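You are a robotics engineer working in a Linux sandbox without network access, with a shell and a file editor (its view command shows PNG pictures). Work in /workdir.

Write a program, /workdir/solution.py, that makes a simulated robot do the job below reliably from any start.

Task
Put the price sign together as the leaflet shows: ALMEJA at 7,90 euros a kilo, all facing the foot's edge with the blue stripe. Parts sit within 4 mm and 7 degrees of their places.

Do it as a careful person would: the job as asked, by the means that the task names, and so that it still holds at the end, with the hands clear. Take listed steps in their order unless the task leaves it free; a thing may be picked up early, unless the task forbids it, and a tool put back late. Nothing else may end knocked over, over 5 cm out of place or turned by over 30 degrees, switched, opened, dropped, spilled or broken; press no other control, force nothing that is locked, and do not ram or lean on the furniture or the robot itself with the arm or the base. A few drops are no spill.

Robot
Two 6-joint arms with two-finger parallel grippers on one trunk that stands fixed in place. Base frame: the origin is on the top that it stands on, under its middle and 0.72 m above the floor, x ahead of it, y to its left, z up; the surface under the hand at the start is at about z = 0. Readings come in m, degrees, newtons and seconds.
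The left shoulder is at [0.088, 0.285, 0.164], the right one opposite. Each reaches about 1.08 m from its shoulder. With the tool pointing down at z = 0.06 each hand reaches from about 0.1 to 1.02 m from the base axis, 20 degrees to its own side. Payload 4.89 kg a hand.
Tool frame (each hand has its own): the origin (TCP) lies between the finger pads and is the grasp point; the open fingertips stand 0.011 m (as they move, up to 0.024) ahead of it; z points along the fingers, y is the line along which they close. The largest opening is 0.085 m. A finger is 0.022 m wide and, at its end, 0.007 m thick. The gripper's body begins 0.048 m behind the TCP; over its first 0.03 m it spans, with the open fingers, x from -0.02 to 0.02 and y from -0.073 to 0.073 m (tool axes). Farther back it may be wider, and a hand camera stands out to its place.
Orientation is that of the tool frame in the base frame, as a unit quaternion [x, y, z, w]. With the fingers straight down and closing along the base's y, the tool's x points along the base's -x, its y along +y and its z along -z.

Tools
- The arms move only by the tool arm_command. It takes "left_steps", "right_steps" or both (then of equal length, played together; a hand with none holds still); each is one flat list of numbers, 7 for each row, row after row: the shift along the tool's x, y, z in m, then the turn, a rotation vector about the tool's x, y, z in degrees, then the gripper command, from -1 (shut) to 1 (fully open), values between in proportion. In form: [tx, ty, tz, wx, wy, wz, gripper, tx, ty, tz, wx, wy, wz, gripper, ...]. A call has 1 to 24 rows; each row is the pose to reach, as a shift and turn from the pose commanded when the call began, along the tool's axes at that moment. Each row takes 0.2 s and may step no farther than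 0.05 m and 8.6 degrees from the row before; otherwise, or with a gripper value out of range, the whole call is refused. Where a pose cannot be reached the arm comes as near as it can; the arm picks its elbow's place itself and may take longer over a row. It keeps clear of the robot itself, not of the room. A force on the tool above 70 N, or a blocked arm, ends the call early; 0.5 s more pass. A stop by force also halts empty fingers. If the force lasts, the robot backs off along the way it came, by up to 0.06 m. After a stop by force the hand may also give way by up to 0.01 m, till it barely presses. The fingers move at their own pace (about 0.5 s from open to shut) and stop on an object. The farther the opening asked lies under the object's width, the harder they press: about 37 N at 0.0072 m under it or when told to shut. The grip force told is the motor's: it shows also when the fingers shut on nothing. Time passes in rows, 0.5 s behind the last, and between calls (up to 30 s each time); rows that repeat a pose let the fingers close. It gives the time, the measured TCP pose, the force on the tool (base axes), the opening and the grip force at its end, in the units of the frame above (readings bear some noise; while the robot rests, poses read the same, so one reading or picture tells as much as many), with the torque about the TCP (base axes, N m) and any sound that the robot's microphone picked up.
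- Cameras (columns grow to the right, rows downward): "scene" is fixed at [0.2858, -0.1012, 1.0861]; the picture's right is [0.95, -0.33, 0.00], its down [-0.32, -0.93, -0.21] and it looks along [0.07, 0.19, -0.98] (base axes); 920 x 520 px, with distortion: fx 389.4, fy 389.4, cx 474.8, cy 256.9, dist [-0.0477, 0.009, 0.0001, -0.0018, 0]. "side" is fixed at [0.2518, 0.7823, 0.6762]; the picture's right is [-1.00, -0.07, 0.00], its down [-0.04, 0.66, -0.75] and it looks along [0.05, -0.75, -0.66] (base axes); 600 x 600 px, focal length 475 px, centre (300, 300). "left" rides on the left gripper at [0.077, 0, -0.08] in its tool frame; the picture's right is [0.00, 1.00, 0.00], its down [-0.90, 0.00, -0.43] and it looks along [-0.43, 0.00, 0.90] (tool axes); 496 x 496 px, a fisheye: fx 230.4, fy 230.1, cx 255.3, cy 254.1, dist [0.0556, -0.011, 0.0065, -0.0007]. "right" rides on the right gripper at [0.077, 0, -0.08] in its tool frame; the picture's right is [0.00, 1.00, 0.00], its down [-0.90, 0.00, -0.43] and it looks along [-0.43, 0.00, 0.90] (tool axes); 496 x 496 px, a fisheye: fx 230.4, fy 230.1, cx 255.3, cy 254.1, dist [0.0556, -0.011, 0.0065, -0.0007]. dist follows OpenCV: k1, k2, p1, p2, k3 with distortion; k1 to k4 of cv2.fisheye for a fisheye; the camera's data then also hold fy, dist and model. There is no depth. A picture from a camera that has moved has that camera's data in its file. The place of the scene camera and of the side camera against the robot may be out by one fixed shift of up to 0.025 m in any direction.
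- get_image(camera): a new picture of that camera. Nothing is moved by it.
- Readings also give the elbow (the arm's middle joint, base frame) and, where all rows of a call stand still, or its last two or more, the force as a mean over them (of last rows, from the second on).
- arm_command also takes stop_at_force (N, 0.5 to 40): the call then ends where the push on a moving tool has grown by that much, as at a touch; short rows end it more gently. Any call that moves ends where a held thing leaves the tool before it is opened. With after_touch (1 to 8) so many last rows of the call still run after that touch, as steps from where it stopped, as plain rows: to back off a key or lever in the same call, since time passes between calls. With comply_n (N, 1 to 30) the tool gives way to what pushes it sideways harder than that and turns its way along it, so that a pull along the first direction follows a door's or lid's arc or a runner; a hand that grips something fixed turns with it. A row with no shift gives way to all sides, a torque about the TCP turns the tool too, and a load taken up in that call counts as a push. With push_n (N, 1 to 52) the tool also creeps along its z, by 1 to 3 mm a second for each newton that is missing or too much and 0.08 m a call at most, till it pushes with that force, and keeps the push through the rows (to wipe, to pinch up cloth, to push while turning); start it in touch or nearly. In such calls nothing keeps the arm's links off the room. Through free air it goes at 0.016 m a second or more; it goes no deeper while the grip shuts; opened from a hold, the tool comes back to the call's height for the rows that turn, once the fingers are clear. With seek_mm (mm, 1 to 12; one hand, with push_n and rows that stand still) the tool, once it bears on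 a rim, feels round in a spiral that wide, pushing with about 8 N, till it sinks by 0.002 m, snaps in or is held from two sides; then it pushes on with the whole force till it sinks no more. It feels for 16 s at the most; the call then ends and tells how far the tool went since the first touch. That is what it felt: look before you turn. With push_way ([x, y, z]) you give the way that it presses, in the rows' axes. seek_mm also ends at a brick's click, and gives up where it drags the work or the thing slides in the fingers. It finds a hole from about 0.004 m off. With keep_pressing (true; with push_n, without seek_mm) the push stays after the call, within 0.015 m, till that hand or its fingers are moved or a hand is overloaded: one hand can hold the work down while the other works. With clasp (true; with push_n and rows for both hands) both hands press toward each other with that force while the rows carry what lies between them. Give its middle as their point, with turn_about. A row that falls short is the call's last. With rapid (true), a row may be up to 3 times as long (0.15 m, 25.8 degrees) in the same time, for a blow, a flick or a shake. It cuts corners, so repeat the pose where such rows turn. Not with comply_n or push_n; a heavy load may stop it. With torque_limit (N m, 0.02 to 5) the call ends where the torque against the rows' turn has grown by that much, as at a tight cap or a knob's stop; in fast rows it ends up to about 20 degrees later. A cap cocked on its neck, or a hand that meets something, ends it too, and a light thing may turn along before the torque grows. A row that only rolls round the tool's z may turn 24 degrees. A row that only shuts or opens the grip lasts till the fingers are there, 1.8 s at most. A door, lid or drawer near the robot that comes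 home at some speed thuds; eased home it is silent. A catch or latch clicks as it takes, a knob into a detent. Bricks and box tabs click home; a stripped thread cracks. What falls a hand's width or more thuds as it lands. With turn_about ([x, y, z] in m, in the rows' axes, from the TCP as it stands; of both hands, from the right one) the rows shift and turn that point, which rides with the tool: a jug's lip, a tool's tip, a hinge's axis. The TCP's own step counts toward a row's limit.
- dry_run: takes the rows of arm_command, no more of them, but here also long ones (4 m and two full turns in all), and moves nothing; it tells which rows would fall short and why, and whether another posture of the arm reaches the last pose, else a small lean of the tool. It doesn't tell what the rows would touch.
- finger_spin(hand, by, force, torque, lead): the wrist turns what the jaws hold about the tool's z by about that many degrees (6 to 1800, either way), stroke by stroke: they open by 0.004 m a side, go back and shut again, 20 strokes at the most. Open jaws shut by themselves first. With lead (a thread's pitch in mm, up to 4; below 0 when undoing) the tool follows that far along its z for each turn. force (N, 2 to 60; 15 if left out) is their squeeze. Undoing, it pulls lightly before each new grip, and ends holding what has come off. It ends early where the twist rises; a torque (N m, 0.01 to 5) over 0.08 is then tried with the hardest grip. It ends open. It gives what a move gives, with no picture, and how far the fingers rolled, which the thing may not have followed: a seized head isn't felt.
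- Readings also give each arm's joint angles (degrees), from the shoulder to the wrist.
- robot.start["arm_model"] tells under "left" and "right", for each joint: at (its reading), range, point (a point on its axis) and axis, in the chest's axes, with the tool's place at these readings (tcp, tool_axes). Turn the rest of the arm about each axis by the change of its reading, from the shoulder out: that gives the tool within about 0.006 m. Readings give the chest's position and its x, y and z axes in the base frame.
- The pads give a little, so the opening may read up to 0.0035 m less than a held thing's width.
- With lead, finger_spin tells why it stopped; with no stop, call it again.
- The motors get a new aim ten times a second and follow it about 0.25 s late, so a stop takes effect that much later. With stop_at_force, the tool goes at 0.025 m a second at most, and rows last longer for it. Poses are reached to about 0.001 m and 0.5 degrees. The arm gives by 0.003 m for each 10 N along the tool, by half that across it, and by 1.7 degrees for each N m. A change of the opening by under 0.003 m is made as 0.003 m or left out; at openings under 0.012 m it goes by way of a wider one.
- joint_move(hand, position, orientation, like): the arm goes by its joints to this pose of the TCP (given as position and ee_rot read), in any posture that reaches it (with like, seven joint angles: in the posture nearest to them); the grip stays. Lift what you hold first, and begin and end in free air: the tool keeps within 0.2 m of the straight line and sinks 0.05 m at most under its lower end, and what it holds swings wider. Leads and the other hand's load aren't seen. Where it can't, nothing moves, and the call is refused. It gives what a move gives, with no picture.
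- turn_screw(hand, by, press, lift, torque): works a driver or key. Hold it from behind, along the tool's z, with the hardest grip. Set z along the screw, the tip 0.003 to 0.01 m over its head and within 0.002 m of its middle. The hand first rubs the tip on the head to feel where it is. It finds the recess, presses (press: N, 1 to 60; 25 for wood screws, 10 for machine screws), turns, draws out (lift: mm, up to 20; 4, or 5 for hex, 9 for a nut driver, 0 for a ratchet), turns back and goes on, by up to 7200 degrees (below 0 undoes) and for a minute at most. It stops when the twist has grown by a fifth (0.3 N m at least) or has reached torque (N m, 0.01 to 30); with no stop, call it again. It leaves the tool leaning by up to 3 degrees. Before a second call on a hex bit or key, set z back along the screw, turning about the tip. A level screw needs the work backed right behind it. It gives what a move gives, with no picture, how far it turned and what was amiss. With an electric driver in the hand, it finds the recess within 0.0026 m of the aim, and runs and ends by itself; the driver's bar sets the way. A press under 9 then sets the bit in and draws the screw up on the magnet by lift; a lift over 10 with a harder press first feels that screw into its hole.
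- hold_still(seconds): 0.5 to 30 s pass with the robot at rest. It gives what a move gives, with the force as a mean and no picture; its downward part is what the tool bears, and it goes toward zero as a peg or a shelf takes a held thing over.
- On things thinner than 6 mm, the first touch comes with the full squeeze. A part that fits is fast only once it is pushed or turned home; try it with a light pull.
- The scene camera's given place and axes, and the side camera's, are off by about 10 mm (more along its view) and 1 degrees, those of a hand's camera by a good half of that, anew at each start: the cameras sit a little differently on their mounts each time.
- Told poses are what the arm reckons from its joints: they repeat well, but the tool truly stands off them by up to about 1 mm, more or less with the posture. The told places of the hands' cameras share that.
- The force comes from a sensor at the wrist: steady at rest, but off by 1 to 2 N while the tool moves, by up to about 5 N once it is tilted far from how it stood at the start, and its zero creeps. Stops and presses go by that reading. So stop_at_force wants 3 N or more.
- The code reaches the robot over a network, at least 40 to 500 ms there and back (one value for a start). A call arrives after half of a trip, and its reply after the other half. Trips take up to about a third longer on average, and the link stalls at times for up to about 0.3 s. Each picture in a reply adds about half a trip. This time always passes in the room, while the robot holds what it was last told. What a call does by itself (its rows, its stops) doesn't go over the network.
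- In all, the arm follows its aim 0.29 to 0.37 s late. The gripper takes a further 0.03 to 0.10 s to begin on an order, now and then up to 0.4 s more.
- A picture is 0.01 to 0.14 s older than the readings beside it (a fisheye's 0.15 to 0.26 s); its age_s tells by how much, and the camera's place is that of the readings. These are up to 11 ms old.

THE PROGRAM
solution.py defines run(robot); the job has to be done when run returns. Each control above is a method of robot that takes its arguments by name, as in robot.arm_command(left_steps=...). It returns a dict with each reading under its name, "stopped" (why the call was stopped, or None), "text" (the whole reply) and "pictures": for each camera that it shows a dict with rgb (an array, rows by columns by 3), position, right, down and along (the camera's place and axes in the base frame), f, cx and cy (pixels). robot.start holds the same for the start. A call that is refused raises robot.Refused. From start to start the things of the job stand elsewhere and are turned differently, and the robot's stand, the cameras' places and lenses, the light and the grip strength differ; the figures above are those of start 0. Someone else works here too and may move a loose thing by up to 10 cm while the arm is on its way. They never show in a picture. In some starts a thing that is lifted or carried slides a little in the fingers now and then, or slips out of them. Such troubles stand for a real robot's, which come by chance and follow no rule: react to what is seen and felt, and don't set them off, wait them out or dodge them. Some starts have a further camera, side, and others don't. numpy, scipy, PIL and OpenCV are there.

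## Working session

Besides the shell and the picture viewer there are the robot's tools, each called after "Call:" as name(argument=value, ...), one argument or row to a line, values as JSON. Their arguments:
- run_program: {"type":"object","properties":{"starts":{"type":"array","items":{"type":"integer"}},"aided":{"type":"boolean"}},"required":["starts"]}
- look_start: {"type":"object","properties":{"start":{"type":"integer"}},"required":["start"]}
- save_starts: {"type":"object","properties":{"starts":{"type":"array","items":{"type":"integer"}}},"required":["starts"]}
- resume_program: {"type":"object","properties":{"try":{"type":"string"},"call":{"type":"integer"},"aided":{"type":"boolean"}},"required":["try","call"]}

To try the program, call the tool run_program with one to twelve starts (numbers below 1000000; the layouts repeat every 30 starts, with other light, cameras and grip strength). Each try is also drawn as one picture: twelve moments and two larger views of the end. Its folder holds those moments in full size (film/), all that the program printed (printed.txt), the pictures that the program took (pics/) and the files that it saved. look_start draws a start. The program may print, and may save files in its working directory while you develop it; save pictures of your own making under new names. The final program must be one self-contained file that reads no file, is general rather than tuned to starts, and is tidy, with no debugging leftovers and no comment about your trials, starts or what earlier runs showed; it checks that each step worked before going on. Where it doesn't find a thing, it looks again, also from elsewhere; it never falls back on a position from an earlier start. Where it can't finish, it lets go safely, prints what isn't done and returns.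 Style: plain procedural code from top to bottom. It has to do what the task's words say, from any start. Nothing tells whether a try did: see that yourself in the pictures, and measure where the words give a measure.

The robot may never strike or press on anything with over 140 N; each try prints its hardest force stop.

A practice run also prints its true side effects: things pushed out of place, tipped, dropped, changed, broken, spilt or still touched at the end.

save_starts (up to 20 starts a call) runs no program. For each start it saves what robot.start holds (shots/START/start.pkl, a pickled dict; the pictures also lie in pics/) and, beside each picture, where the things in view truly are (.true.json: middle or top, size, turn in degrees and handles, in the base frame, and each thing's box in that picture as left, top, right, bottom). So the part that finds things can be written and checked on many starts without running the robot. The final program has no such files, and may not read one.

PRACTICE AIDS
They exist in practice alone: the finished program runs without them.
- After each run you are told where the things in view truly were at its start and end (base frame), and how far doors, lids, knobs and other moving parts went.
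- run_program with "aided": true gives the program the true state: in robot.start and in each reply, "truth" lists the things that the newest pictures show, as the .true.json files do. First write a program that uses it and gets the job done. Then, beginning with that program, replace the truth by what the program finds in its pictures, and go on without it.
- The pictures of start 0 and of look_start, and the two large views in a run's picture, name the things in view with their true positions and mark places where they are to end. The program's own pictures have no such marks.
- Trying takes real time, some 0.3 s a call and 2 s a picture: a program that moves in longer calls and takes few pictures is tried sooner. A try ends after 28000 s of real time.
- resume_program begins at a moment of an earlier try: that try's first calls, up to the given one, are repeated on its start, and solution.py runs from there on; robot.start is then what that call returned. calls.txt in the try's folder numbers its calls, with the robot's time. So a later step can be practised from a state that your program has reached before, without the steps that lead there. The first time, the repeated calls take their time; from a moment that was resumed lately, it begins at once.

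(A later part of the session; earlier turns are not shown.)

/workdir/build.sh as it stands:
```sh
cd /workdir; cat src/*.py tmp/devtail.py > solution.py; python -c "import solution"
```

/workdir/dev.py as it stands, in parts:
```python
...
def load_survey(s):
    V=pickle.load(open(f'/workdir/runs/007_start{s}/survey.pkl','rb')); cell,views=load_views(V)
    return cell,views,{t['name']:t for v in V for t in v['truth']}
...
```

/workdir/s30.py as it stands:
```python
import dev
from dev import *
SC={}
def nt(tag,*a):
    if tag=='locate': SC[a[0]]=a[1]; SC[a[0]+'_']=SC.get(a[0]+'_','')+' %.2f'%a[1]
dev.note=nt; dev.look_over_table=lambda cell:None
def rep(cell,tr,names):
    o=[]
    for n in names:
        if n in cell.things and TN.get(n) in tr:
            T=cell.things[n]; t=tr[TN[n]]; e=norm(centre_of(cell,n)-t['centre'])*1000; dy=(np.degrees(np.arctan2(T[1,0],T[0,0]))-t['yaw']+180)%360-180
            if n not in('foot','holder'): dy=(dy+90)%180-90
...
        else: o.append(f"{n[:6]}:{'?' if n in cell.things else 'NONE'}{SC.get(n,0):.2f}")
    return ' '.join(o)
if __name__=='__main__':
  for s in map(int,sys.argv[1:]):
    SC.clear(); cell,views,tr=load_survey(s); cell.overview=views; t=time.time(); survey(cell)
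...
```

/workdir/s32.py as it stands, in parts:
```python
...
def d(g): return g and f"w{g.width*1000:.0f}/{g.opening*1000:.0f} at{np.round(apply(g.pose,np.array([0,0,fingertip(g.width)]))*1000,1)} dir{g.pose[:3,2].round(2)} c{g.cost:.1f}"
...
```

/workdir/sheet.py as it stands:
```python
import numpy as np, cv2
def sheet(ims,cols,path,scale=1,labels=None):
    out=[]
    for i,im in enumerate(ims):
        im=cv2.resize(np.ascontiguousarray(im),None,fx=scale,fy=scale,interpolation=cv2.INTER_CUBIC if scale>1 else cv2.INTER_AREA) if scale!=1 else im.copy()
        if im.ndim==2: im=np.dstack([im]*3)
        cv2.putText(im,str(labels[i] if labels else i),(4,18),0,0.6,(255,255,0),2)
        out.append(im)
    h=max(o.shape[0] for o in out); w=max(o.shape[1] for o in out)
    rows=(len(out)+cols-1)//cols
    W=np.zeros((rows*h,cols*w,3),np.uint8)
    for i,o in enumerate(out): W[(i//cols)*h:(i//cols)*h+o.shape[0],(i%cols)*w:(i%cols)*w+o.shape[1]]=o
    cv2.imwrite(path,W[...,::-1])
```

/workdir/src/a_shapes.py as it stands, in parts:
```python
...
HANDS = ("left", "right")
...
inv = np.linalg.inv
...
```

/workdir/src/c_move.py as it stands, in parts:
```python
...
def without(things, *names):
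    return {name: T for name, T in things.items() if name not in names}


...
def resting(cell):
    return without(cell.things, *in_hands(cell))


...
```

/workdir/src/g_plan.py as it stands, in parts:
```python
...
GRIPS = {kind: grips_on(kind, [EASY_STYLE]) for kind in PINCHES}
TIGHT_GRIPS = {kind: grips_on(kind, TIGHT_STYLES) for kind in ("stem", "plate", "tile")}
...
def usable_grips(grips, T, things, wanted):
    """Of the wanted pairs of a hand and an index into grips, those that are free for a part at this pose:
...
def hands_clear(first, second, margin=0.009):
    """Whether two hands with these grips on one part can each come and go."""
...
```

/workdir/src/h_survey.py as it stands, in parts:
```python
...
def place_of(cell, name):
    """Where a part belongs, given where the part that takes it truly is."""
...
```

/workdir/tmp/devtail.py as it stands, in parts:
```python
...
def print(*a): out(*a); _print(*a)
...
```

```bash
cd /workdir && cat src/g_plan.py src/h_survey.py
```

```text
# ---------------------------------------------------------------- planning grips

# Where a part may be pinched (mm): the axis along which the fingers close, its width there, and places for the fingertips.
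PINCHES = {
    "stem": [(0, 24, grid([0], (-4, -1.5, 1.5, 4), (52.5,))), (0, 24, grid([0], (-3, 3), (18, 32, 73, 87))),
             (1, 12, grid([0], [0], (20, 42, 63, 85)))],
    "holder": [(1, 13, grid((-68, -22, 0, 22, 68), [16.7], (60, 70))), (2, 17.6, grid((-60, -30, 0, 30, 60), (-13, -7), [32.8])),
               (2, 62, grid((-68, -32, 32, 68), [13], [55])), (0, 32.4, grid([0], (2, 8), [12]))],
    "plate": [(1, 6, grid((-65, -35, 0, 35, 65), [0], (25, 33))), (2, 46, grid((-68, -40, 0, 40, 68), (-1.2, 1.2), [23]))],
    "tile": [(1, 6, grid([0], [0], (18, 44, 52))), (0, 41, grid([0], (-1.2, 1.2), (22, 38, 54))),
             (2, 65, grid((-9, 0, 9), (-1.2, 1.2), [32.5]))],
}
# How much wider than the part the fingers open, and by how many degrees they stand askew to it.
# The others are for a thin part that has fallen aslant, or close to something.
EASY_STYLE = 0.012, 0
TIGHT_STYLES = [(0.007, skew) for skew in (0, -7, 7, -15, 15, -25, 25)]
STAND_OFF = 0.045       # how far from its grip the hand starts the approach
HANDOVER_COST = 2.0
RISE = 0.07             # how far a part is lifted straight up, and lowered straight down


def grips_by(kind, axis, span, places, play, skew):
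    """The sound grips of one pinch: the tool's pose in the part's frame, the widths, and a cost for a weak hold."""
    sine, cosine = np.sin(np.radians(abs(skew))), np.cos(np.radians(skew))
    width = span * cosine + extent_of(kind).min() * sine
    pads = grid(np.arange(-0.01, 0.011, 0.002), (0.0015 - width / 2, width / 2 - 0.0015), fingertip(width) - np.arange(0.003, 0.036, 0.002))
    approach = np.array([moved(shift(z=-back), gripper_balls(width + play)) for back in (0, 0.015, 0.03)])
    across = pose(axes=np.roll(np.eye(3), axis - 1, axis=0))
    askew = turn("x", skew) @ shift(z=span / 2 * sine - fingertip(width))
    for place, angle, flip in itertools.product(places, range(0, 360, 15), (0, 180)):
        G = pose(place) @ across @ turn("y", angle) @ turn("z", flip) @ askew
        if (play, skew) == EASY_STYLE or G[1, 2] * np.sign(place[1]) > 0.6:
            touching = box_distance(BULKS[kind], apply(G, pads)) < 0.0001
            area = 4 * min(touching[pads[:, 1] < 0].sum(), touching[pads[:, 1] > 0].sum())
            if area >= 36 and (box_distance(BULKS[kind], apply(G, approach[..., :3])) - approach[..., 3]).min() > 0.001:
                lever = norm(apply(G, pads[touching]).mean(0) - middle_of(kind))
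                cost = (50 + 2500 * lever) / area + 0.3 * (play < 0.01) + 4 * sine
                yield SimpleNamespace(pose=G, width=width, opening=width + play, cost=cost)


def grips_on(kind, styles):
    return [grip for (axis, span, places), style in itertools.product(PINCHES[kind], styles)
            for grip in grips_by(kind, axis, span / 1000, places / 1000, *style)]


GRIPS = {kind: grips_on(kind, [EASY_STYLE]) for kind in PINCHES}
TIGHT_GRIPS = {kind: grips_on(kind, TIGHT_STYLES) for kind in ("stem", "plate", "tile")}


def lean_cost(tool):
    return 0.4 * np.arccos(np.clip(-tool[2, 2], -1, 1)) ** 2


def usable_grips(grips, T, things, wanted):
    """Of the wanted pairs of a hand and an index into grips, those that are free for a part at this pose:
    to come, to go and to lift it. Maps each such pair to a cost."""
    usable, trunk = {}, np.vstack([MAST_BALLS, *BASE_BALLS.values()])
    for index, grip in enumerate(grips):
        tool = T @ grip.pose
        way = [tool @ shift(z=-back) for back in (0, 0.012, 0.026, STAND_OFF)] + [shift(z=up) @ tool for up in (0.025, RISE)]
        reach = {hand: [joints_for(hand, way[k]) for k in (0, 3, 5)]
                 for hand in HANDS if (hand, index) in wanted and tool[2, 2] < 0.1}
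        reach = {hand: joints for hand, joints in reach.items() if all(q is not None for q in joints)}
        if reach:
            wide = gripper_balls(grip.opening)
            balls = np.array([moved(step, wide) for step in way])
            gaps = np.minimum(thing_gaps(things, balls), ball_gaps(balls, trunk) - 0.015)
            room = min(gaps[:, :PAD_BALLS].min(), gaps[:, PAD_BALLS:].min() - 0.0005)
            for hand, joints in reach.items() if room > 0.0012 else ():
                arm_room = arm_gaps(hand, joints, wide[-BODY_BALLS:], things, trunk[:1]).min()
                if arm_room > 0.008:
                    usable[hand, index] = grip.cost + lean_cost(tool) + strain(joints[0]) + 0.0008 / room + 0.008 / arm_room
    return usable


def hands_clear(first, second, margin=0.009):
    """Whether two hands with these grips on one part can each come and go."""
    for still, moving in ((first, second), (second, first)):
        way = np.array([moved(moving.pose @ shift(z=-back), gripper_balls(moving.opening)) for back in (0, 0.02, STAND_OFF)])
        if ball_gaps(way, moved(still.pose, gripper_balls(still.width))).min() < margin:
            return False
    return True


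def meeting_pose(grips, things):
    """A pose in the air at which both hands can hold a part with these grips, or None."""
    left, right = (grips[hand].pose for hand in HANDS)
    across = unit(apply(left, np.array([0, 0, -0.2])) - apply(right, np.array([0, 0, -0.2])))
    level = pose(axes=Rotation.align_vectors([[0, 1, 0]], [across])[0].as_matrix()) @ pose(-(left + right)[:3, 3] / 2)
    poses = [shift(x, 0, z) @ turn("z", yaw) @ turn("x", bank) @ turn("y", roll) @ level
             for x, z, yaw, bank, roll in grid((0.3, 0.38), (0.3, 0.36), (0, -30, 30), (0, -25, 25), range(0, 360, 30))]
    for T in sorted(poses, key=lambda T: lean_cost(T @ left) + lean_cost(T @ right))[:200]:
        joints = {hand: [joints_for(hand, T @ grips[hand].pose @ shift(z=-back)) for back in (0, STAND_OFF)] for hand in HANDS}
        if all(q is not None for hand in HANDS for q in joints[hand]):
            bodies = {hand: gripper_balls(grips[hand].width)[-BODY_BALLS:] for hand in HANDS}
            if all(arm_gaps(hand, joints[hand], bodies[hand], things,
                            body_balls(OTHER[hand], joints[OTHER[hand]][0], bodies[OTHER[hand]])).min() > 0.025 for hand in HANDS):
                return T
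    return None


def present_grip(cell, hand):
    width = cell.held_width[hand]
    return SimpleNamespace(pose=inv(cell.held[hand][1]), width=width, opening=width + EASY_STYLE[0], cost=0)


def plan_carry(cell, name, goals, handover=True):
    """How to get a part to one of these poses: the hand and the grip to take it with, which goal, and
    if that grip does not suit the goal, the other hand's grip and where the hands meet."""
    things, grips = without(resting(cell), name), list(GRIPS[kind_of(name)])
    holders = [hand for hand, (held, _) in cell.held.items() if held == name]
    if holders:
        grips.append(present_grip(cell, holders[0]))
        starts = {(holders[0], len(grips) - 1): 0}
    else:
        grips += TIGHT_GRIPS.get(kind_of(name), [])
        starts = usable_grips(grips, cell.things[name], things, set(itertools.product(HANDS, range(len(grips)))))
    starts = {key: cost + 0.3 * cell.failures * cell.random.random() for key, cost in starts.items()}

    direct = [(starts[key] + cost, key, goal) for goal, T in enumerate(goals)
              for key, cost in usable_grips(grips, T, things, starts).items()]
    best, plan = np.inf, None
    if direct:
        best, (hand, index), goal = min(direct)
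        plan = SimpleNamespace(hand=hand, grip=grips[index], goal=goal, second_grip=None)
    if starts and handover and best > min(starts.values()) + HANDOVER_COST:
        everything = set(itertools.product(HANDS, range(len(GRIPS[kind_of(name)]))))
        ends = [(key, cost, goal) for goal, T in enumerate(goals) for key, cost in usable_grips(grips, T, things, everything).items()]
        pairs = sorted((cost + end_cost + HANDOVER_COST, key, end_key, goal) for key, cost in starts.items()
                       for end_key, end_cost, goal in ends if key[0] != end_key[0])
        clear = (pair for pair in pairs if pair[0] < best and hands_clear(grips[pair[1][1]], grips[pair[2][1]]))
        for _, (hand, index), (taker, second), goal in itertools.islice(clear, 40):
            meeting = meeting_pose({hand: grips[index], taker: grips[second]}, things)
            if meeting is not None:
                return SimpleNamespace(hand=hand, grip=grips[index], goal=goal, second_grip=grips[second], meeting=meeting)
    return plan


# ---------------------------------------------------------------- taking stock

SURVEY = ((0.44, -0.33, 70), (0.30, -0.04, 0), (0.27, -0.12, -100), (0.42, -0.36, -55))     # the right tool's x, y, yaw
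SURVEY_HEIGHT = 0.32
FOUND = 0.35            # the agreement from which a thing counts as seen
SNUG = leeway(1.5, 2)
IN_SLEEVE = leeway(1.5, 5, 1, 2)
IN_SEAT = leeway(1, 0.5, 0.7, 1.5)


def look_over_table(cell):
    """Pictures of the whole table from above, by both hands. After a failure they are taken from other places."""
    cell.overview = []
    for hand in HANDS[::-1]:
        park(cell, OTHER[hand])
        for x, y, yaw in SURVEY + cell.random.uniform(-1, 1, (4, 3)) * [0.03, 0.05, 25] * (cell.failures > 1):
            T = shift(x, y, SURVEY_HEIGHT + 0.06 * (hand in cell.held)) @ turn("z", yaw) @ TOOL_DOWN
            if try_travel(cell, hand, MIRROR[hand] @ T @ MIRROR[hand]):
                cell.overview.append(look(cell, hand, at_held=False))
    park(cell, HANDS[0])


def locate(cell, name, poses, spread, blurs, needed=FOUND):
    """Notes a thing at the best of these poses if the overview bears that out. Tells whether it does."""
    score, T = best_fit(cell, cell.overview, name, resting(cell), poses, spread, blurs)
    note("locate", name, score, len(poses))
    if score > needed:
        cell.things.update(placed(resting(cell), name, T))
    return score > needed


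def search(cell, name):
    """Looks for a thing all over the table. A small part most likely lies flat on it, but it may also lean,
    lie on something else, or have dropped into its place."""
    kind, others = kind_of(name), without(resting(cell), name)
    poses = guesses(cell, cell.overview, name, others, 1 if kind == "holder" else 3)
    if name in cell.things:
        poses = [T for T in poses if T[:3, 0] @ cell.things[name][:3, 0] > 0] + [cell.things[name]]
    if kind in ("stem", "plate", "tile"):
        if locate(cell, name, poses, ON_TABLE, COARSE, 0.5):
            return True
        poses += guesses(cell, cell.overview, name, others, 3, 0.014)
    if name in STEPS and STEPS[name][0] in cell.seated:
        poses += [place_of(cell, name) @ turn("x", lean) for lean in (-12, 0, 12)]
    return locate(cell, name, poses, ON_TABLE if kind in FLAT else LOOSE, (20, 12, 8) * (kind == "leaflet") + COARSE)


def forget(cell, name):
    del cell.things[name]
    cell.seated.discard(name)
    cell.faced.discard(name)


def place_of(cell, name):
    """Where a part belongs, given where the part that takes it truly is."""
    parent, place, _ = STEPS[name]
    T = cell.things[parent] @ place
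    if parent == "stem":
        upright = cell.things["foot"] @ STEPS["stem"][1] @ place
        return pose((*T[:2, 3], upright[2, 3]), upright[:3, :3])
    return T


def sits_well(cell, name):
    middle = pose(middle_of(name))
    distance, angle = apart(place_of(cell, name) @ middle, cell.things[name] @ middle)
    return distance < 0.004 and angle < 5.5


def survey(cell):
    """Checks that each known thing is still where it was, and looks for the others."""
    look_over_table(cell)
    if not cell.things:
        rough = {}
        for name in FLAT:
            rough[name] = guesses(cell, cell.overview, name, rough, 1)[0]
        fit(cell, cell.overview, rough, dict.fromkeys(FLAT, ON_TABLE), COARSE, SLACK, MOUNTS)
    for name in (*FLAT, "leaflet"):
        unmoved = name in cell.things and locate(cell, name, [cell.things[name]], ON_TABLE, COARSE, 0.5)
        if not unmoved and not search(cell, name):
            raise Lost(f"the {name} is not to be seen")
    # Once in their deep sockets, the stem and the holder go wherever the foot goes.
    for name, T in without(resting(cell), *FLAT, "leaflet", *cell.seated & {"stem", "holder"}).items():
        spread, needed = (IN_SEAT if name in cell.seated else SNUG), (0.5 if name in ("stem", "holder") else 0.28)
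        if not locate(cell, name, [T], spread, (2.5, *FINE), needed):
            forget(cell, name)

    if "holder" not in cell.things:
        search(cell, "holder")
    for block, sleeves, floor in (("plate block", PLATE_SLEEVES, 10), ("tile block", TILE_SLEEVES, 12)):
        for index, (x, y) in enumerate(sleeves):
            T = cell.things[block] @ shift(x / 1000, y / 1000, floor / 1000)
            names = ("yellow plate", "ALMEJA plate") if block == "plate block" else ("kg tile", f"unread {index} tile")
            if all(apart(T, other)[0] > 0.008 for other in without(cell.things, block).values()):
                any(locate(cell, name, [T], IN_SLEEVE, (2.5, *FINE), 0.28) for name in names if name not in cell.things)
    for name in ("yellow plate", "stem", "ALMEJA plate"):
        if name not in cell.things:
            search(cell, name)


def calibrate(cell):
    """Close looks from several sides, with the overview, tell how the cameras sit on the hands."""
    views = list(cell.overview)
    for hand in HANDS:
        park(cell, OTHER[hand])
        for side in (-1, 1):
            views.append(look_at(cell, hand, "foot", centre_of(cell, "foot"), [(side, 0, 1.2)]))
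    leeways = {name: leeway(5, 0.01, 0.5, 3) if name in FLAT else SNUG for name in without(cell.things, "leaflet")}
    fit(cell, views, cell.things, leeways, (4, 2.5, *FINE), SLACK, MOUNTS)


# ---------------------------------------------------------------- reading the print

# The strokes of the figures on the black tiles, in mm from the top left of the face.
FIGURES = {
    "0": [[(19, 8), (11, 11), (8, 24), (11, 37), (19, 40), (27, 37), (30, 24), (27, 11), (19, 8)]],
    "9": [[(29, 22), (18, 27), (9, 24), (8, 14), (18, 8), (27, 12), (30, 24), (27, 36), (18, 40), (9, 36)]],
    "4": [[(25, 41), (25, 8), (6, 32), (33, 32)]],
    "7": [[(5, 12), (21, 12), (12, 31)], [(30, 28), (29, 35)]],
    "2": [[(6, 15), (10, 11), (17, 11), (19, 17), (6, 31), (20, 31)], [(30, 28), (29, 35)]],
}


def face_picture(cell, view, name, T):
    """The front of a tile or plate at this pose, a pixel for each mm, or None if the view does not show it well."""
    low, high = SHAPES[kind_of(name)][0]
    heights, widths = np.arange(high[2] - 0.003, low[2] + 0.002, -0.001), np.arange(low[0] + 0.002, high[0] - 0.001, 0.001)
    points = apply(T, grid(heights, [low[1]], widths)[:, ::-1])
    camera = camera_of(cell, view)
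    pixels = project(view.lens, apply(inv(camera), points)).reshape(len(heights), -1, 2)
    area = cv2.contourArea(pixels[[0, 0, -1, -1], [0, -1, -1, 0]].astype(np.float32))
    shown = in_sight(camera, points[::7], view.robot, without(cell.things, name)).mean()
    return sample(view.image, pixels)[..., 1] if area > 0.25 * len(points) and shown > 0.8 else None


def figure_on(picture):
    """The figure that a tile's face shows, or None if that is not clear."""
    likeness = {}
    for figure, strokes in FIGURES.items():
        drawn = cv2.polylines(np.zeros_like(picture), [np.array(stroke) for stroke in strokes], False, 1, 6)
        likeness[figure] = cv2.matchTemplate(picture, cv2.GaussianBlur(drawn, (0, 0), 1.5)[3:-3, 2:-2], cv2.TM_CCOEFF_NORMED).max()
    second, best = sorted(likeness, key=likeness.get)[-2:]
    note("figure", best, float(likeness[best]), second, float(likeness[second]))
    return best if likeness[best] > max(0.65, likeness[second] + 0.04) else None


def facing(T, point):
    """A tile's or plate's pose, turned round if need be so that its front is toward this point."""
    return T if apply(inv(T), point)[1] < 0 else T @ turn("z", 180)


def read_face(cell, view, name):
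    """Notes which face of a tile or plate bears its print, and names a black tile by its figure."""
    T = facing(cell.things[name], camera_of(cell, view)[:3, 3])
    picture = face_picture(cell, view, name, T)
    if picture is None:
        return
    middle = picture[5:-5, 5:-5]
    contrast = np.std(middle - cv2.GaussianBlur(middle, (0, 0), 5))
    printed = contrast > 10
    note("print", name, float(contrast))
    cell.things[name] = T if printed else T @ turn("z", 180)
    cell.faced.add(name)
    figure = figure_on(picture) if printed and colour_of(name) == "black" and name not in cell.seated else None
    if figure is not None and f"{figure} tile" not in cell.things:
        cell.things[f"{figure} tile"] = cell.things.pop(name)
        cell.faced.add(f"{figure} tile")


def look_at_print(cell, name):
    """Looks at the face of a tile or plate that should bear its print, and reads all of that kind in sight."""
    if name not in cell.faced:
        cell.things[name] = facing(cell.things[name], 0.2 * UP)
    target, front = centre_of(cell, name), from_side(cell.things[name], 0, -1, 0)
    hand = "left" if (target[1] > 0) == (cell.failures % 2 == 0) else "right"
    park(cell, OTHER[hand])
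    either_face = not name.startswith("unread") and front[2] < 0.5
    view = look_at(cell, hand, name, target, [front + 0.9 * UP] + [0.9 * UP - front] * int(either_face), 0.18)
    alike = [other for other in cell.things if kind_of(other) == kind_of(name) and other not in cell.seated]
    refit(cell, [view], dict.fromkeys(alike, leeway(1.5, 2, 0.7)), (2.5, *FINE))
    if cell.things[name][2, 2] < 0.9:
        ways_round = [cell.things[name] @ about_middle(name, turn("y", angle)) for angle in (0, 180)]
        cell.things[name] = best_fit(cell, [view], name, cell.things, ways_round, leeway(1.5, 2, 0.3), (2.5, *FINE))[1]
    confirm(cell, [view], name)
    for other in alike:
        if other not in cell.faced or other.startswith("unread"):
            read_face(cell, view, other)


def find_part(cell, name):
    """Makes sure that a part's pose is known, with its front the right way round."""
    if colour_of(name) == "black":
        unread = [other for other in cell.things if other.startswith("unread")]
        for other in 2 * sorted(unread, key=lambda other: cell.things[other][0, 3]):
            if name not in cell.things and other in cell.things:
                look_at_print(cell, other)
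    if name not in cell.things and not (kind_of(name) == "tile" and search(cell, name)):
        raise Lost(f"the {name} is not to be seen")
    if kind_of(name) in ("tile", "plate") and name not in cell.faced:
        look_at_print(cell, name)
        if name not in cell.faced:
            raise Trouble(f"the face of the {name} is not to be seen")
```

```bash
cd /workdir && cat src/i_do.py tmp/devtail.py s32.py
```

```text
# ---------------------------------------------------------------- keeping track

IN_HAND = leeway(5, 8)


def refit(cell, views, leeways, blurs):
    """Fits things to these views, and keeps what is known of the holds in step."""
    fit(cell, views, cell.things, leeways, blurs, SLACK)
    for hand, (name, _) in cell.held.items():
        cell.held[hand] = name, inv(cell.tool[hand]) @ cell.things[name]


def confirm(cell, views, name):
    """Makes sure that the views show a thing at its pose. A pose that outlasts new surveys needs less proof."""
    seen = agreement(cell, views, name, cell.things)
    note("confirm", name, seen.whole, seen.least)
    if min(seen.whole / 0.18, seen.least / 0.12) < 0.75 ** cell.failures:
        raise Lost(f"the {name} is not where it should be")


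def check_surroundings(cell, views):
    """Makes sure that none of the large things in sight has been moved."""
    for name in {*FLAT, "holder"} & set(resting(cell)):
        scene = dict(cell.things)
        fit(cell, views, scene, {name: SNUG}, (4, 2.5, 1.5, 1))
        seen = agreement(cell, views, name, scene)
        if seen.points > 80:
            note("around", name, seen.whole, seen.least)
        if seen.points > 80 and seen.whole < 0.15:
            raise Lost(f"the {name} has been moved")


def track_held(cell, views, hand):
    """Finds how a part sits in the fingers, where it may have slid or turned."""
    name, in_tool = cell.held[hand]
    refit(cell, views, {name: IN_HAND}, (4, 2.5, *FINE))
    seen = agreement(cell, views, name, cell.things)
    if seen.least < 0.4:
        pads = shift(z=fingertip(cell.width[hand]) - 0.008)
        slides = [cell.tool[hand] @ pads @ shift(x, 0, z) @ turn("y", angle) @ inv(pads) @ in_tool
                  for x, z, angle in grid((-0.009, 0, 0.009), (-0.009, 0, 0.009), (-36, -18, 0, 18, 36))]
        score, T = best_fit(cell, views, name, cell.things, slides, IN_HAND, COARSE)
        if score > seen.whole + 0.05:
            cell.things[name] = T
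            refit(cell, views, {name: IN_HAND}, FINE)
    note("held", name, to_twist(cell.held[hand][1] @ inv(in_tool)))
    confirm(cell, views, name)


def track_sign(cell, views, part=None):
    """Fits the sign as far as it is built, with the part that is on its way in."""
    before = cell.things["foot"]
    fit(cell, views, cell.things, {"foot": leeway(2, 0.01, 0.3, 1)}, (4, 2.5, *FINE), SLACK)
    for name in cell.seated - {"foot"}:
        cell.things[name] = cell.things["foot"] @ inv(before) @ cell.things[name]
    leeways = {**dict.fromkeys(cell.seated, IN_SEAT), "foot": leeway(0.5, 0.01, 0.3, 0.3)}
    refit(cell, views, {**leeways, **({part: SNUG} if part else {})}, (2.5, *FINE))
    confirm(cell, views, "holder" if "holder" in cell.seated else "foot")


# ---------------------------------------------------------------- handling

STEM_TURNS = [about_middle("stem", turn("x", over) @ turn("z", about)) for over, about in grid((0, 180), (0, 180))]
AIMS, AIM_STEP = [(0, 0), (0, 1), (0, -1), (1, 0), (-1, 0), (1, 1), (-1, -1), (1, -1), (-1, 1)], 0.0018


def close_on(cell, hand, name, grip):
    """From the stand-off, goes in and shuts the fingers on a part."""
    tool = cell.things[name] @ grip.pose
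    glide(cell, hand, tool @ shift(z=-STAND_OFF))
    short = feel(cell, hand, tool, 0.005, 5)
    if short < 0.003:
        set_grip(cell, hand, 0)
        note("closed", name, short, cell.width[hand], grip.width)
        if -0.0035 < cell.width[hand] - grip.width < 0.003:
            cell.held_width[hand] = cell.width[hand]
            return
    set_grip(cell, hand, max(grip.opening, cell.width[hand] + 0.005))
    glide(cell, hand, tool @ shift(z=-STAND_OFF))
    raise Lost(f"the {hand} hand did not get the {name}")


def let_go(cell, hand):
    """Opens the fingers and backs away."""
    opening = present_grip(cell, hand).opening
    del cell.held[hand]
    set_grip(cell, hand, opening)
    glide(cell, hand, cell.tool[hand] @ shift(z=-STAND_OFF), 0.012)


def pick_up(cell, hand, name, grip):
    tool = cell.things[name] @ grip.pose
    set_grip(cell, hand, grip.opening)
    go_to(cell, hand, tool @ shift(z=-STAND_OFF), [tool, shift(z=RISE) @ tool])
    views = [look(cell, hand)]
    refit(cell, views, {name: leeway(1.5, 2, 0.7)}, (2.5, *FINE))
    confirm(cell, views, name)
    check_surroundings(cell, views)
    close_on(cell, hand, name, grip)
    cell.held[hand] = name, inv(grip.pose)
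    if feel(cell, hand, shift(z=0.02) @ cell.tool[hand], 0.004, 15) > 0.004:
        let_go(cell, hand)
        raise Lost(f"the {name} does not come free")
    glide(cell, hand, shift(z=RISE - 0.02) @ cell.tool[hand])


def hand_over(cell, giver, name, plan):
    """The other hand takes the part in the air."""
    taker, grip = OTHER[giver], plan.second_grip
    go_to(cell, giver, plan.meeting @ plan.grip.pose)
    set_grip(cell, taker, grip.opening)
    travel(cell, taker, plan.meeting @ grip.pose @ shift(z=-STAND_OFF))
    track_held(cell, [look(cell, hand) for hand in HANDS], giver)
    if not hands_clear(present_grip(cell, giver), grip, 0.004):
        raise Trouble(f"the {name} has slid in the fingers")
    close_on(cell, taker, name, grip)
    cell.held[taker] = name, inv(cell.tool[taker]) @ cell.things[name]
    let_go(cell, giver)
    park(cell, giver)


def fetch(cell, name, goals, handover=True):
    """Gets a part into a hand, in a grip that suits one of these poses. Returns the hand and that pose's index."""
    plan = plan_carry(cell, name, goals, handover)
    if plan is None:
        raise Lost(f"there is no free grip on the {name}")
    note("plan", name, plan, cell.things[name], goals[plan.goal])
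    if plan.hand not in cell.held:
        pick_up(cell, plan.hand, name, plan.grip)
    if plan.second_grip is None:
        return plan.hand, plan.goal
    hand_over(cell, plan.hand, name, plan)
    return OTHER[plan.hand], plan.goal


def set_aside(cell, name):
    """Sets a part down, turned as it is, on a bare patch of the table away from where it is now."""
    bare = top_view(cell, cell.overview, "grey", 0.002, resting(cell)) < -0.4
    room = cv2.distanceTransform(bare.astype(np.uint8), cv2.DIST_L2, 5) * MAP_STEP
    spots = grid(MAP_X[::6], MAP_Y[::6], [0])[room[::6, ::6].ravel() > norm(extent_of(name)) / 2 + 0.01]
    spots = spots[np.argsort(norm(spots - centre_of(cell, name), axis=1))][:24:3]
    balls = moved(cell.things[name], part_balls(name))
    underneath = centre_of(cell, name) * [1, 1, 0] + UP * (balls[:, 2] - balls[:, 3]).min()
    goals = [pose(spot - underneath) @ cell.things[name] for spot in spots]
    hand, goal = fetch(cell, name, goals, handover=False)
    tool = goals[goal] @ inv(cell.held[hand][1])
    go_to(cell, hand, shift(z=RISE) @ tool, [tool])
    feel(cell, hand, shift(z=-0.006) @ tool, 0.004, 4)
    let_go(cell, hand)


def sink(cell, hand, home, depth):
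    """Lowers a held part into its socket. Where it stands on the rim, it is tried a little aside. Tells whether it is in."""
    for x, y in AIMS:
        aim = pose(from_side(cell.things["foot"], x, y, 0) * AIM_STEP) @ home
        glide(cell, hand, shift(z=depth + 0.005) @ aim)
        shorts = [np.inf]
        # Brushing the rim ends a move too, so it goes on for as long as the part gets deeper.
        while len(shorts) < 2 or shorts[-1] < shorts[-2] - 0.001:
            shorts.append(feel(cell, hand, shift(z=-0.003) @ aim, 0.002, 4))
            if shorts[-1] < 0.0065:
                note("aim", x, y, len(shorts) - 1)
                return True
    return False


def put_in(cell, hand, name):
    """Brings the held part over its place, lines it up under the other hand's eye, and sets it in."""
    parent, _, depth = STEPS[name]
    watcher = OTHER[hand]

    def over_place(height):
        return place_of(cell, name) @ shift(z=height) @ inv(cell.held[hand][1])

    way = [over_place(0), over_place(RISE), over_place(0) @ shift(z=-STAND_OFF)]
    go_to(cell, hand, way[1], way)
    mouth = apply(place_of(cell, name), 0.015 * UP)
    sides = [[from_side(cell.things["foot"], x, y, 0.7) for y in (-1, 1)] for x in (-0.6, 0.6)]
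    views = [look_at(cell, watcher, parent, mouth, sides[0], 0.18, way), look(cell, hand)]
    track_held(cell, views, hand)
    track_sign(cell, views, name)
    check_surroundings(cell, views)
    note("high", name, to_twist(inv(place_of(cell, name)) @ cell.things[name]))
    distance, angle = apart(way[0], over_place(0))
    if distance > 0.01 or angle > 7:
        raise Trouble(f"the {name} has slid in the fingers")

    glide(cell, hand, over_place(RISE))
    try:
        if feel(cell, hand, over_place(depth + 0.007), 0.005, 4) > 0.003:
            raise Trouble(f"the {name} met something above its place")
        views = [look(cell, watcher), look_at(cell, watcher, parent, mouth, sides[1], 0.18, way), look(cell, hand)]
        track_held(cell, views, hand)
        track_sign(cell, views, name)
        note("low", name, to_twist(inv(place_of(cell, name)) @ cell.things[name]))
        went_in = sink(cell, hand, over_place(0), depth)
        note("in", name, 0.0 if went_in else 1.0, to_twist(inv(place_of(cell, name)) @ cell.things[name]))
        if not went_in:
            raise Trouble(f"the {name} did not go in")
    except Trouble:
        if hand in cell.held:
            glide(cell, hand, shift(z=way[1][2, 3] - cell.tool[hand][2, 3]) @ cell.tool[hand], 0.01)
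        raise
    let_go(cell, hand)
    views = [look(cell, watcher), look(cell, hand)]
    track_sign(cell, views, name)
    confirm(cell, views, name)
    note("done", name, to_twist(inv(place_of(cell, name)) @ cell.things[name]))
    if not sits_well(cell, name):
        raise Lost(f"the {name} does not sit well")


def holder_covers_stem(cell):
    lifted = np.array([moved(shift(z=up) @ cell.things["stem"], part_balls("stem")) for up in np.linspace(0.01, RISE, 5)])
    return thing_gaps({"holder": cell.things["holder"]}, lifted).min() < 0.003


def assemble(cell, name):
    """Gets a part into its place."""
    turns = STEM_TURNS if name == "stem" else [np.eye(4)]
    goals = [place_of(cell, name) @ T for T in turns]
    if name == "stem" and not cell.held and "holder" in cell.things:
        if "stem" not in cell.things or holder_covers_stem(cell) or cell.failures == 3 or plan_carry(cell, name, goals) is None:
            set_aside(cell, "holder")
            survey(cell)
    find_part(cell, name)
    if cell.held or not sits_well(cell, name):
        hand, goal = fetch(cell, name, goals)
        cell.held[hand] = name, cell.held[hand][1] @ inv(turns[goal])
        cell.things[name] = cell.tool[hand] @ cell.held[hand][1]
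        put_in(cell, hand, name)
    cell.seated.add(name)


def check_sign(cell):
    """A last look at the plate and the tiles, from two places in front of the sign."""
    sides = [from_side(cell.things["foot"], x, -1, 0.7) for x in (-0.6, 0.6)]
    hand = "left" if centre_of(cell, "foot")[1] + 0.1 * sum(sides)[1] > 0 else "right"
    park(cell, OTHER[hand])
    views = [look_at(cell, hand, "holder", centre_of(cell, "holder") + 0.03 * UP, [side], 0.2) for side in sides]
    track_sign(cell, views)
    for name in without(STEPS, "stem", "holder"):
        refit(cell, views, {name: SNUG}, (2.5, *FINE))
        confirm(cell, views, name)
        read_face(cell, views[0], name)
        note("final", name, to_twist(inv(place_of(cell, name)) @ cell.things[name]))
        if not sits_well(cell, name):
            cell.seated.remove(name)
            raise Lost(f"the {name} does not sit well")


# ---------------------------------------------------------------- the job

def build_sign(cell):
    """Goes through the steps, and takes stock again when one fails. Tells whether the sign is done."""
    calibrated, lost, failures_in_all = False, True, 0
    while cell.failures < 8 and failures_in_all < 30:
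        try:
            if lost:
                survey(cell)
                lost = False
            if not calibrated:
                calibrate(cell)
                calibrated = True
            missing = in_hands(cell) + [name for name in STEPS if name not in cell.seated]
            if not missing:
                check_sign(cell)
                return True
            assemble(cell, missing[0])
            cell.failures = 0
        except (Trouble, cell.robot.Refused) as trouble:
            note("TROUBLE")
            print(f"Trying again: {trouble}.")
            cell.failures, failures_in_all = cell.failures + 1, failures_in_all + 1
            lost = lost or isinstance(trouble, Lost) or cell.failures % 3 == 0
    return False


def withdraw(cell, hand):
    """Puts down what the hand still holds, and parks it."""
    try:
        if hand in cell.held:
            set_aside(cell, cell.held[hand][0])
        park(cell, hand)
    except (Trouble, cell.robot.Refused) as trouble:
        print(f"The {hand} hand is not parked: {trouble}.")


def run(robot):
    cell = new_cell(robot)
    for hand in HANDS:
        glide(cell, hand, shift(z=max(0, SURVEY_HEIGHT + 0.02 - cell.tool[hand][2, 3])) @ cell.tool[hand])
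    done = build_sign(cell)
    for hand in sorted(HANDS, key=lambda hand: hand not in cell.held):
        withdraw(cell, hand)
    missing = [name for name in STEPS if name not in cell.seated]
    print("The sign is put together." if done else f"Not done: {', '.join(missing) or 'the last check of the sign'}.")


# ======== dev only
import pickle, time, traceback
PEND=[]; LOG=[]; CELL=[]; NP=[0]; NCALL=[0]
OUT=[]; _print=print
def out(*a): OUT.append(' '.join(map(str,a)))
def print(*a): out(*a); _print(*a)
def _fmt(a):
    if isinstance(a,float): return f"{a:.4g}"
    if isinstance(a,np.ndarray) and a.shape==(6,): return str(np.round(np.r_[a[:3]*1000,np.degrees(a[3:])],1).tolist())
    return str(a)
def _grip(g,T):
    t=T@g.pose; return f"w{g.width*1000:.0f} at{np.round(apply(g.pose,np.array([0,0,fingertip(g.width)]))*1000).astype(int)} lean{np.degrees(np.arccos(-t[2,2])):.0f}"
def note(tag,*a):
    if tag=='locate' and len(a[0].split())>1 and 'ALM' not in a[0]: return
    if tag=='faces': LOG.append((tag,a)); return
    if tag=='plan':
        n,p,T,G=a; out(f'#{NCALL[0]} plan',n,p.hand,_grip(p.grip,T),'=>' if p.second_grip else '->',_grip(p.second_grip or p.grip,G)); return
    LOG.append(('note',(NCALL[0],tag,a)))
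    if tag=='locate': PEND.append(f'{a[0]}:{a[1]:.2f}'); return
    if tag in('confirm','around'): PEND.append(f'{"~"*(tag=="around")}{a[0]}:{a[1]:.2f}/{a[2]:.2f}'); return
    out(f'#{NCALL[0]}',tag,*map(_fmt,a),*PEND); PEND.clear()
_look=look
def look(cell,hand,**k):
    v=_look(cell,hand,**k); v.n=NP[0]; NP[0]+=1
    ok,buf=cv2.imencode('.png',v.lens['rgb']); 
    LOG.append(('view',dict(n=v.n,hand=hand,png=buf,cam={k:x for k,x in v.lens.items() if k!='rgb'},tool=dict(cell.tool),joints=dict(cell.joints),width=dict(cell.width),robot=v.robot)))
    return v
_fit=fit
def fit(cell,views,things,leeways,blurs,slack=None,mounts=None):
    before=dict(things); m=dict(cell.mount); s=[v.slack for v in views]
    _fit(cell,views,things,leeways,blurs,slack,mounts)
    if things is cell.things or mounts is not None:
        LOG.append(('fit',dict(call=NCALL[0],views=[v.n for v in views],before=before,after=dict(things),leeways=leeways,blurs=blurs,mount0=m,mount=dict(cell.mount),slack0=s,slack=[v.slack for v in views],held=dict(cell.held))))
class Proxy:
    def __init__(s,r): s.r=r; s.start=r.start; s.Refused=r.Refused
    def __getattr__(s,k):
        def f(**kw):
            r=getattr(s.r,k)(**kw); NCALL[0]+=1
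            if r.get('stopped') and 'as was asked' not in r['stopped']: print(f'#{NCALL[0]} STOP',r.get('stopped')[:70])
            LOG.append(('call',dict(n=NCALL[0],k=k,kw={a:b for a,b in kw.items() if 'steps' not in a},text=r.get('text'),truth=r.get('truth') if k=='get_image' else None)))
            for l in (r.get('text') or '').split('\n'):
                if any(w in l for w in('ound','lick','hud','heard')): print(f'#{NCALL[0]} SOUND',l[:100])
            return r
        return f
_run=run
def run(robot):
    t=time.process_time()
    try: _run(Proxy(robot))
    except Exception: print(*PEND); print(traceback.format_exc()[-500:])
    print('cpu',round(time.process_time()-t),'pics',NP[0],'calls',NCALL[0])
    pickle.dump(LOG,open('log.pkl','wb')); open('notes.txt','w').write('\n'.join(OUT)+'\n')
import time; t0=time.time()
from s30 import *
def d(g): return g and f"w{g.width*1000:.0f}/{g.opening*1000:.0f} at{np.round(apply(g.pose,np.array([0,0,fingertip(g.width)]))*1000,1)} dir{g.pose[:3,2].round(2)} c{g.cost:.1f}"
if __name__=='__main__':
  print(time.time()-t0,{k:len(v) for k,v in GRIPS.items()},{k:len(v) for k,v in TIGHT_GRIPS.items()})
  cell,_,_=load_survey(0)
  for f,name in (('drop2','0 tile'),('drop3','9 tile'),('drop6','ALMEJA plate'),('lay11','ALMEJA plate')):
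    if f=='drop6':
        L=load_log('013_start6'); cell=state_at(L,153); cell.seated|={'stem','holder'}; survey(cell); pickle.dump((cell.things,cell.seated),open('tmp/drop6.pkl','wb'))
    cell.things,cell.seated=pickle.load(open(f'tmp/{f}.pkl','rb'))
    if f=='lay11':
        for n in ('stem','holder'): cell.things[n]=place_of(cell,n)
    t=time.time(); p=plan_carry(cell,name,[place_of(cell,name)]); print(f,p and (p.hand,d(p.grip),d(p.second_grip)),round(time.time()-t,1))
```

```bash
cd /workdir && export OMP_NUM_THREADS=1 && sh build.sh && cat > s33.py <<'E'
from s32 import *
cell,_,_=load_survey(0)
for f,name in (('drop6','ALMEJA plate'),('lay11','ALMEJA plate')):
    cell.things,cell.seated=pickle.load(open(f'tmp/{f}.pkl','rb'))
    if f=='lay11':
        for n in ('stem','holder'): cell.things[n]=place_of(cell,n)
    things=without(resting(cell),name); grips=list(GRIPS['plate'])+TIGHT_GRIPS['plate']
    print(f,len(GRIPS['plate']),len(grips),list(cell.things))
    pb=inv(cell.things['plate block'])
    for n in ('ALMEJA plate','yellow plate'): print(n,np.round(pb@cell.things[n],3)[:3])
    st=usable_grips(grips,cell.things[name],things,set(itertools.product(HANDS,range(len(grips)))))
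    print('starts',len(st))
    for k,c in sorted(st.items(),key=lambda x:x[1])[:8]: print(k,round(c,2),d(grips[k[1]]))
    en=usable_grips(grips,place_of(cell,name),things,set(itertools.product(HANDS,range(len(GRIPS['plate'])))))
    print('ends',len(en))
    for k,c in sorted(en.items(),key=lambda x:x[1])[:8]: print(k,round(c,2),d(grips[k[1]]))
    print('clear',sum(hands_clear(grips[a[1]],grips[b[1]]) for a in list(st)[:30] for b in list(en)[:60] if a[0]!=b[0]))
E
python s33.py; grep -n -i -A14 "^start 11\b\|^11" all_truth.txt | head -40
```

```text
drop6 596 1296 ['foot', 'tile block', 'plate block', 'leaflet', 'yellow plate', 'unread 0 tile', 'unread 1 tile', 'unread 2 tile', 'unread 3 tile', 'kg tile', 'unread 5 tile', 'stem', 'holder', 'ALMEJA plate']
ALMEJA plate [[-1.     0.006 -0.015  0.001]
 [ 0.016  0.146 -0.989  0.092]
 [-0.004 -0.989 -0.146  0.023]]
yellow plate [[ 1.    -0.     0.001 -0.   ]
 [ 0.     1.     0.029  0.008]
 [-0.001 -0.029  1.     0.011]]
starts 0
ends 179
('left', 162) 0.56 w6/18 at[ 0.  0. 25.] dir[ 0.  0. -1.] c0.2
('left', 163) 0.56 w6/18 at[ 0.  0. 25.] dir[ 0.  0. -1.] c0.2
('left', 161) 0.61 w6/18 at[ 0.  0. 25.] dir[ 0.26  0.   -0.97] c0.2
('left', 160) 0.61 w6/18 at[ 0.  0. 25.] dir[ 0.26  0.   -0.97] c0.2
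('left', 164) 0.61 w6/18 at[ 0.  0. 25.] dir[-0.26  0.   -0.97] c0.2
('left', 165) 0.61 w6/18 at[ 0.  0. 25.] dir[-0.26  0.   -0.97] c0.2
('right', 162) 0.65 w6/18 at[ 0.  0. 25.] dir[ 0.  0. -1.] c0.2
('right', 163) 0.65 w6/18 at[ 0.  0. 25.] dir[ 0.  0. -1.] c0.2
clear 0
lay11 596 1296 ['foot', 'tile block', 'plate block', 'leaflet', 'holder', 'unread 0 tile', 'unread 1 tile', 'unread 2 tile', 'unread 3 tile', 'kg tile', 'unread 5 tile', 'yellow plate', 'ALMEJA plate', 'stem']
ALMEJA plate [[ 1.    -0.003 -0.007 -0.007]
 [-0.008 -0.273 -0.962  0.1  ]
 [ 0.001  0.962 -0.273  0.027]]
yellow plate [[ 1.     0.007 -0.004 -0.021]
 [-0.005  0.204 -0.979  0.055]
 [-0.006  0.979  0.204  0.013]]
starts 0
ends 148
('right', 162) 0.56 w6/18 at[ 0.  0. 25.] dir[ 0.  0. -1.] c0.2
('right', 163) 0.56 w6/18 at[ 0.  0. 25.] dir[ 0.  0. -1.] c0.2
('right', 161) 0.61 w6/18 at[ 0.  0. 25.] dir[ 0.26  0.   -0.97] c0.2
('right', 160) 0.61 w6/18 at[ 0.  0. 25.] dir[ 0.26  0.   -0.97] c0.2
('right', 164) 0.61 w6/18 at[ 0.  0. 25.] dir[-0.26  0.   -0.97] c0.2
('right', 165) 0.61 w6/18 at[ 0.  0. 25.] dir[-0.26  0.   -0.97] c0.2
('left', 160) 0.64 w6/18 at[ 0.  0. 25.] dir[ 0.26  0.   -0.97] c0.2
('left', 162) 0.7 w6/18 at[ 0.  0. 25.] dir[ 0.  0. -1.] c0.2
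clear 0
```

```bash
cd /workdir && export OMP_NUM_THREADS=1 && sed -n 1,200p dev.py && cat s30.py && ls runs | tr '\n' ' ' && grep -n "11" all_truth.txt | head -5
```

```text
import glob,pickle,numpy as np,cv2,sys,time,copy,os
from sheet import sheet
exec(compile(''.join(open(f).read() for f in sorted(glob.glob('/workdir/src/*.py'))),'sol','exec'),globals())
def reply_of(v):
    r={}
    for h in HANDS:
        r[h+'_position']=v['tool'][h][:3,3]; r[h+'_ee_rot']=Rotation.from_matrix(v['tool'][h][:3,:3]).as_quat()
        r[h+'_joint angles']=np.insert(np.degrees(v['joints'][h]),2,0); r[h+'_gripper_width']=v['width'][h]
    r['pictures']={v['hand']:v['cam']}; return r
def load_views(V):
    rb=SimpleNamespace(start=reply_of(V[0])); cell=new_cell(rb); views=[]
    for v in V:
        rb.get_image=lambda camera: reply_of(v); take_readings(cell,reply_of(v))
        views.append(look(cell,v['hand']))
    return cell,views
def load_survey(s):
    V=pickle.load(open(f'/workdir/runs/007_start{s}/survey.pkl','rb')); cell,views=load_views(V)
    return cell,views,{t['name']:t for v in V for t in v['truth']}
def overlay(cell,view,things,names=None,scale=1,box=None,gamma=0.8):
    im=cv2.resize((255*(view.lens['rgb']/255.)**gamma).astype(np.uint8),None,fx=scale,fy=scale,interpolation=cv2.INTER_CUBIC)
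    for n in names or things:
        P,_,_,o=visible_edges(cell,view,n,things)
        uv=project(view.lens,apply(inv(camera_of(cell,view))@things[n],P))
        for u,k in zip((uv+0.5)*scale-0.5,o): cv2.circle(im,(int(u[0]*16),int(u[1]*16)),10,(0,255,0) if k else (255,0,255),-1,cv2.LINE_AA,4)
    return im if box is None else im[int(box[1]*scale):int(box[3]*scale),int(box[0]*scale):int(box[2]*scale)]
def crop(cell,view,things,name,size=300,r=None,draw=True):
    c=project(view.lens,apply(inv(camera_of(cell,view))@things[name],middle_of(name)))
    d=norm(apply(things[name],middle_of(name))-camera_of(cell,view)[:3,3]); r=r or max(20,0.65*norm(extent_of(name))/d*230)
    sc=size/(2*r); im=overlay(cell,view,things if draw else {},scale=sc)
    return cv2.getRectSubPix(im,(size,size),tuple(float(x) for x in c*sc))
def classes(view):
    pal=dict(table=(160,110,60),grey=(200,200,200),black=(0,120,0),blue=(0,0,255),red=(255,0,0),yellow=(255,255,0))
    return np.clip(sum(view.colours[k][...,None]*np.array(c) for k,c in pal.items()),0,255).astype(np.uint8)
def load_log(run):
    d=glob.glob(f'/workdir/runs/{run}*')[0] if not os.path.isdir(f'/workdir/runs/{run}') else f'/workdir/runs/{run}'
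    L=pickle.load(open(d+'/log.pkl','rb')); return SimpleNamespace(all=L,views=[x for t,x in L if t=='view'],fits=[x for t,x in L if t=='fit'],calls=[x for t,x in L if t=='call'],faces=[x[0] for t,x in L if t=='faces'],dir=d)
def log_views(L,ns):
    V=[]
    for n in ns:
        v=dict(L.views[n]); v['cam']=dict(v['cam'],rgb=cv2.imdecode(v['png'],1)); V.append(v)
    return load_views(V)
def log_fit(L,k,after=True):
    f=L.fits[k]; cell,views=log_views(L,f['views']); cell.mount=dict(f['mount' if after else 'mount0']); cell.things=dict(f['after' if after else 'before']); cell.held=dict(f['held'])
    for h in cell.held: cell.held_width[h]=cell.width[h]
    for v,s in zip(views,f['slack' if after else 'slack0']): v.slack=s
    return cell,views,f
def show_fits(L,ks,name=None,size=400,cols=4,r=None,draw=True):
    ims=[];lab=[]
    for k in ks:
        cell,views,f=log_fit(L,k); n=name or list(f['leeways'])[-1]
        for v,i in zip(views,f['views']): ims.append(crop(cell,v,cell.things,n,size,r,draw)); lab.append(f'f{k} v{i} {v.hand[0]}')
    sheet(ims,cols,'/workdir/tmp/s.png',1,lab)
def list_fits(L):
    for k,f in enumerate(L.fits): print(k,'#',f['call'],f['views'],list(f['leeways'])[-1],len(f['leeways']))
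def edge_report(items,name,minn=25):
    """items: list of (cell,view,things)"""
    G={}
    for cell,v,things in items:
        e=visible_edges(cell,v,name,things)
        if len(e[0])<6: continue
        f,s,bt,_=edge_evidence(cell,v,name,things[name],e,1.2)
        for p,a,fi,si,j in zip(e[0],e[1],f,s,bt[:,:3]):
            ax=int(np.argmax(a)); k=tuple(['xyz'[ax]]+[round(p[i]*1000,1) for i in range(3) if i!=ax])
            G.setdefault(k,[]).append((fi,si,np.delete(j,ax)))
    for k in sorted(G):
        F,S,J=map(np.array,zip(*G[k])); d=np.zeros(2)
        if len(F)<minn: continue
        for b in (1.2,1,0.8,0.6,0.5,0.5):
            c=S*np.exp(-0.5*((F-(J@d)[:,None])/b)**2); w=1/(c.sum(1)+0.08)
            A=J.T@(J*(w*c.sum(1))[:,None])+np.eye(2)*1e6; d=np.linalg.solve(A,J.T@(w*(c*F).sum(1)))
        sd=np.sqrt(np.diag(np.linalg.inv(A)))*1000
        if sd.max()<0.35: print('  ',k[0],k[1:],'->',np.round(np.array(k[1:])+d*1000,1),'sd',sd.round(2),len(F))
TN={'foot':'sign foot','stem':'sign stem','holder':'tile holder','ALMEJA plate':'clam name plate','yellow plate':'mussel name plate','7 tile':'seven tile','9 tile':'nine tile','0 tile':'zero tile','kg tile':'kilo tile','2 tile':'two tile','4 tile':'four tile','tile block':'tile block','plate block':'plate block'}
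def truth_at(L,n,back=6):
    d={}
    for c in L.calls:
        if c['truth'] and n-back<=c['n']<=n: d.update({t['name']:t for t in c['truth']})
    return d
def notes_of(L,tag): return [x for t,x in L.all if t=='note' and x[1]==tag]
def fit_before(L,n): return max(k for k,f in enumerate(L.fits) if f['call']<=n)
def view_calls(L):
    out=[];n=0
    for t,x in L.all:
        if t=='call': n=x['n']
        if t=='view': out.append(n)
    return out
def state_at(L,n,count=8):
    """cell as it was at call n, with the next `count` views as its overview"""
    vc=view_calls(L); ns=[i for i,c in enumerate(vc) if c>n][:count]
    cell,views=log_views(L,ns); f=L.fits[fit_before(L,n)]
    cell.mount=dict(f['mount']); cell.things=dict(f['after']); cell.overview=views; return cell
import dev
from dev import *
SC={}
def nt(tag,*a):
    if tag=='locate': SC[a[0]]=a[1]; SC[a[0]+'_']=SC.get(a[0]+'_','')+' %.2f'%a[1]
dev.note=nt; dev.look_over_table=lambda cell:None
def rep(cell,tr,names):
    o=[]
    for n in names:
        if n in cell.things and TN.get(n) in tr:
            T=cell.things[n]; t=tr[TN[n]]; e=norm(centre_of(cell,n)-t['centre'])*1000; dy=(np.degrees(np.arctan2(T[1,0],T[0,0]))-t['yaw']+180)%360-180
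            if n not in('foot','holder'): dy=(dy+90)%180-90
            o.append(f"{n[:6]}:{SC[n]:.2f}"+(f"(ERR {e:.0f}mm {dy:.0f}d)" if e>3 or abs(dy)>5 else ''))
        else: o.append(f"{n[:6]}:{'?' if n in cell.things else 'NONE'}{SC.get(n,0):.2f}")
    return ' '.join(o)
if __name__=='__main__':
  for s in map(int,sys.argv[1:]):
    SC.clear(); cell,views,tr=load_survey(s); cell.overview=views; t=time.time(); survey(cell)
    print(s,rep(cell,tr,['foot','tile block','plate block','holder','stem','yellow plate','ALMEJA plate']),'stem tries',SC['stem_'],'%.0fs'%(time.time()-t),flush=True)
003_start5 004_start5 005_start5 006_start5 007_start0 007_start1 007_start10 007_start11 007_start13 007_start19 007_start2 007_start20 007_start25 007_start3 007_start4 007_start8 008_start4 009_start4 010_start4 011_start4 012_start0 012_start1 012_start2 012_start3 013_start0 013_start2 013_start3 013_start5 013_start6 013_start7 9:    sign foot [0.311, 0.051, 0.02] [0.17, 0.115, 0.04] -175.0 0 [0.0, 0.04]
11:    tile block [0.29, 0.253, 0.011] [0.14, 0.22, 0.021] -63.0 0 [0.0, 0.021]
22:    sign foot [0.256, -0.053, 0.02] [0.17, 0.115, 0.04] -178.0 0 [0.0, 0.04]
24:    tile holder [0.227, -0.22, 0.043] [0.182, 0.048, 0.086] 112.0 0 [0.0, 0.086]
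32:    mussel name plate [0.297, -0.348, 0.033] [0.17, 0.006, 0.046] -93.0 11 [0.01, 0.056]
```

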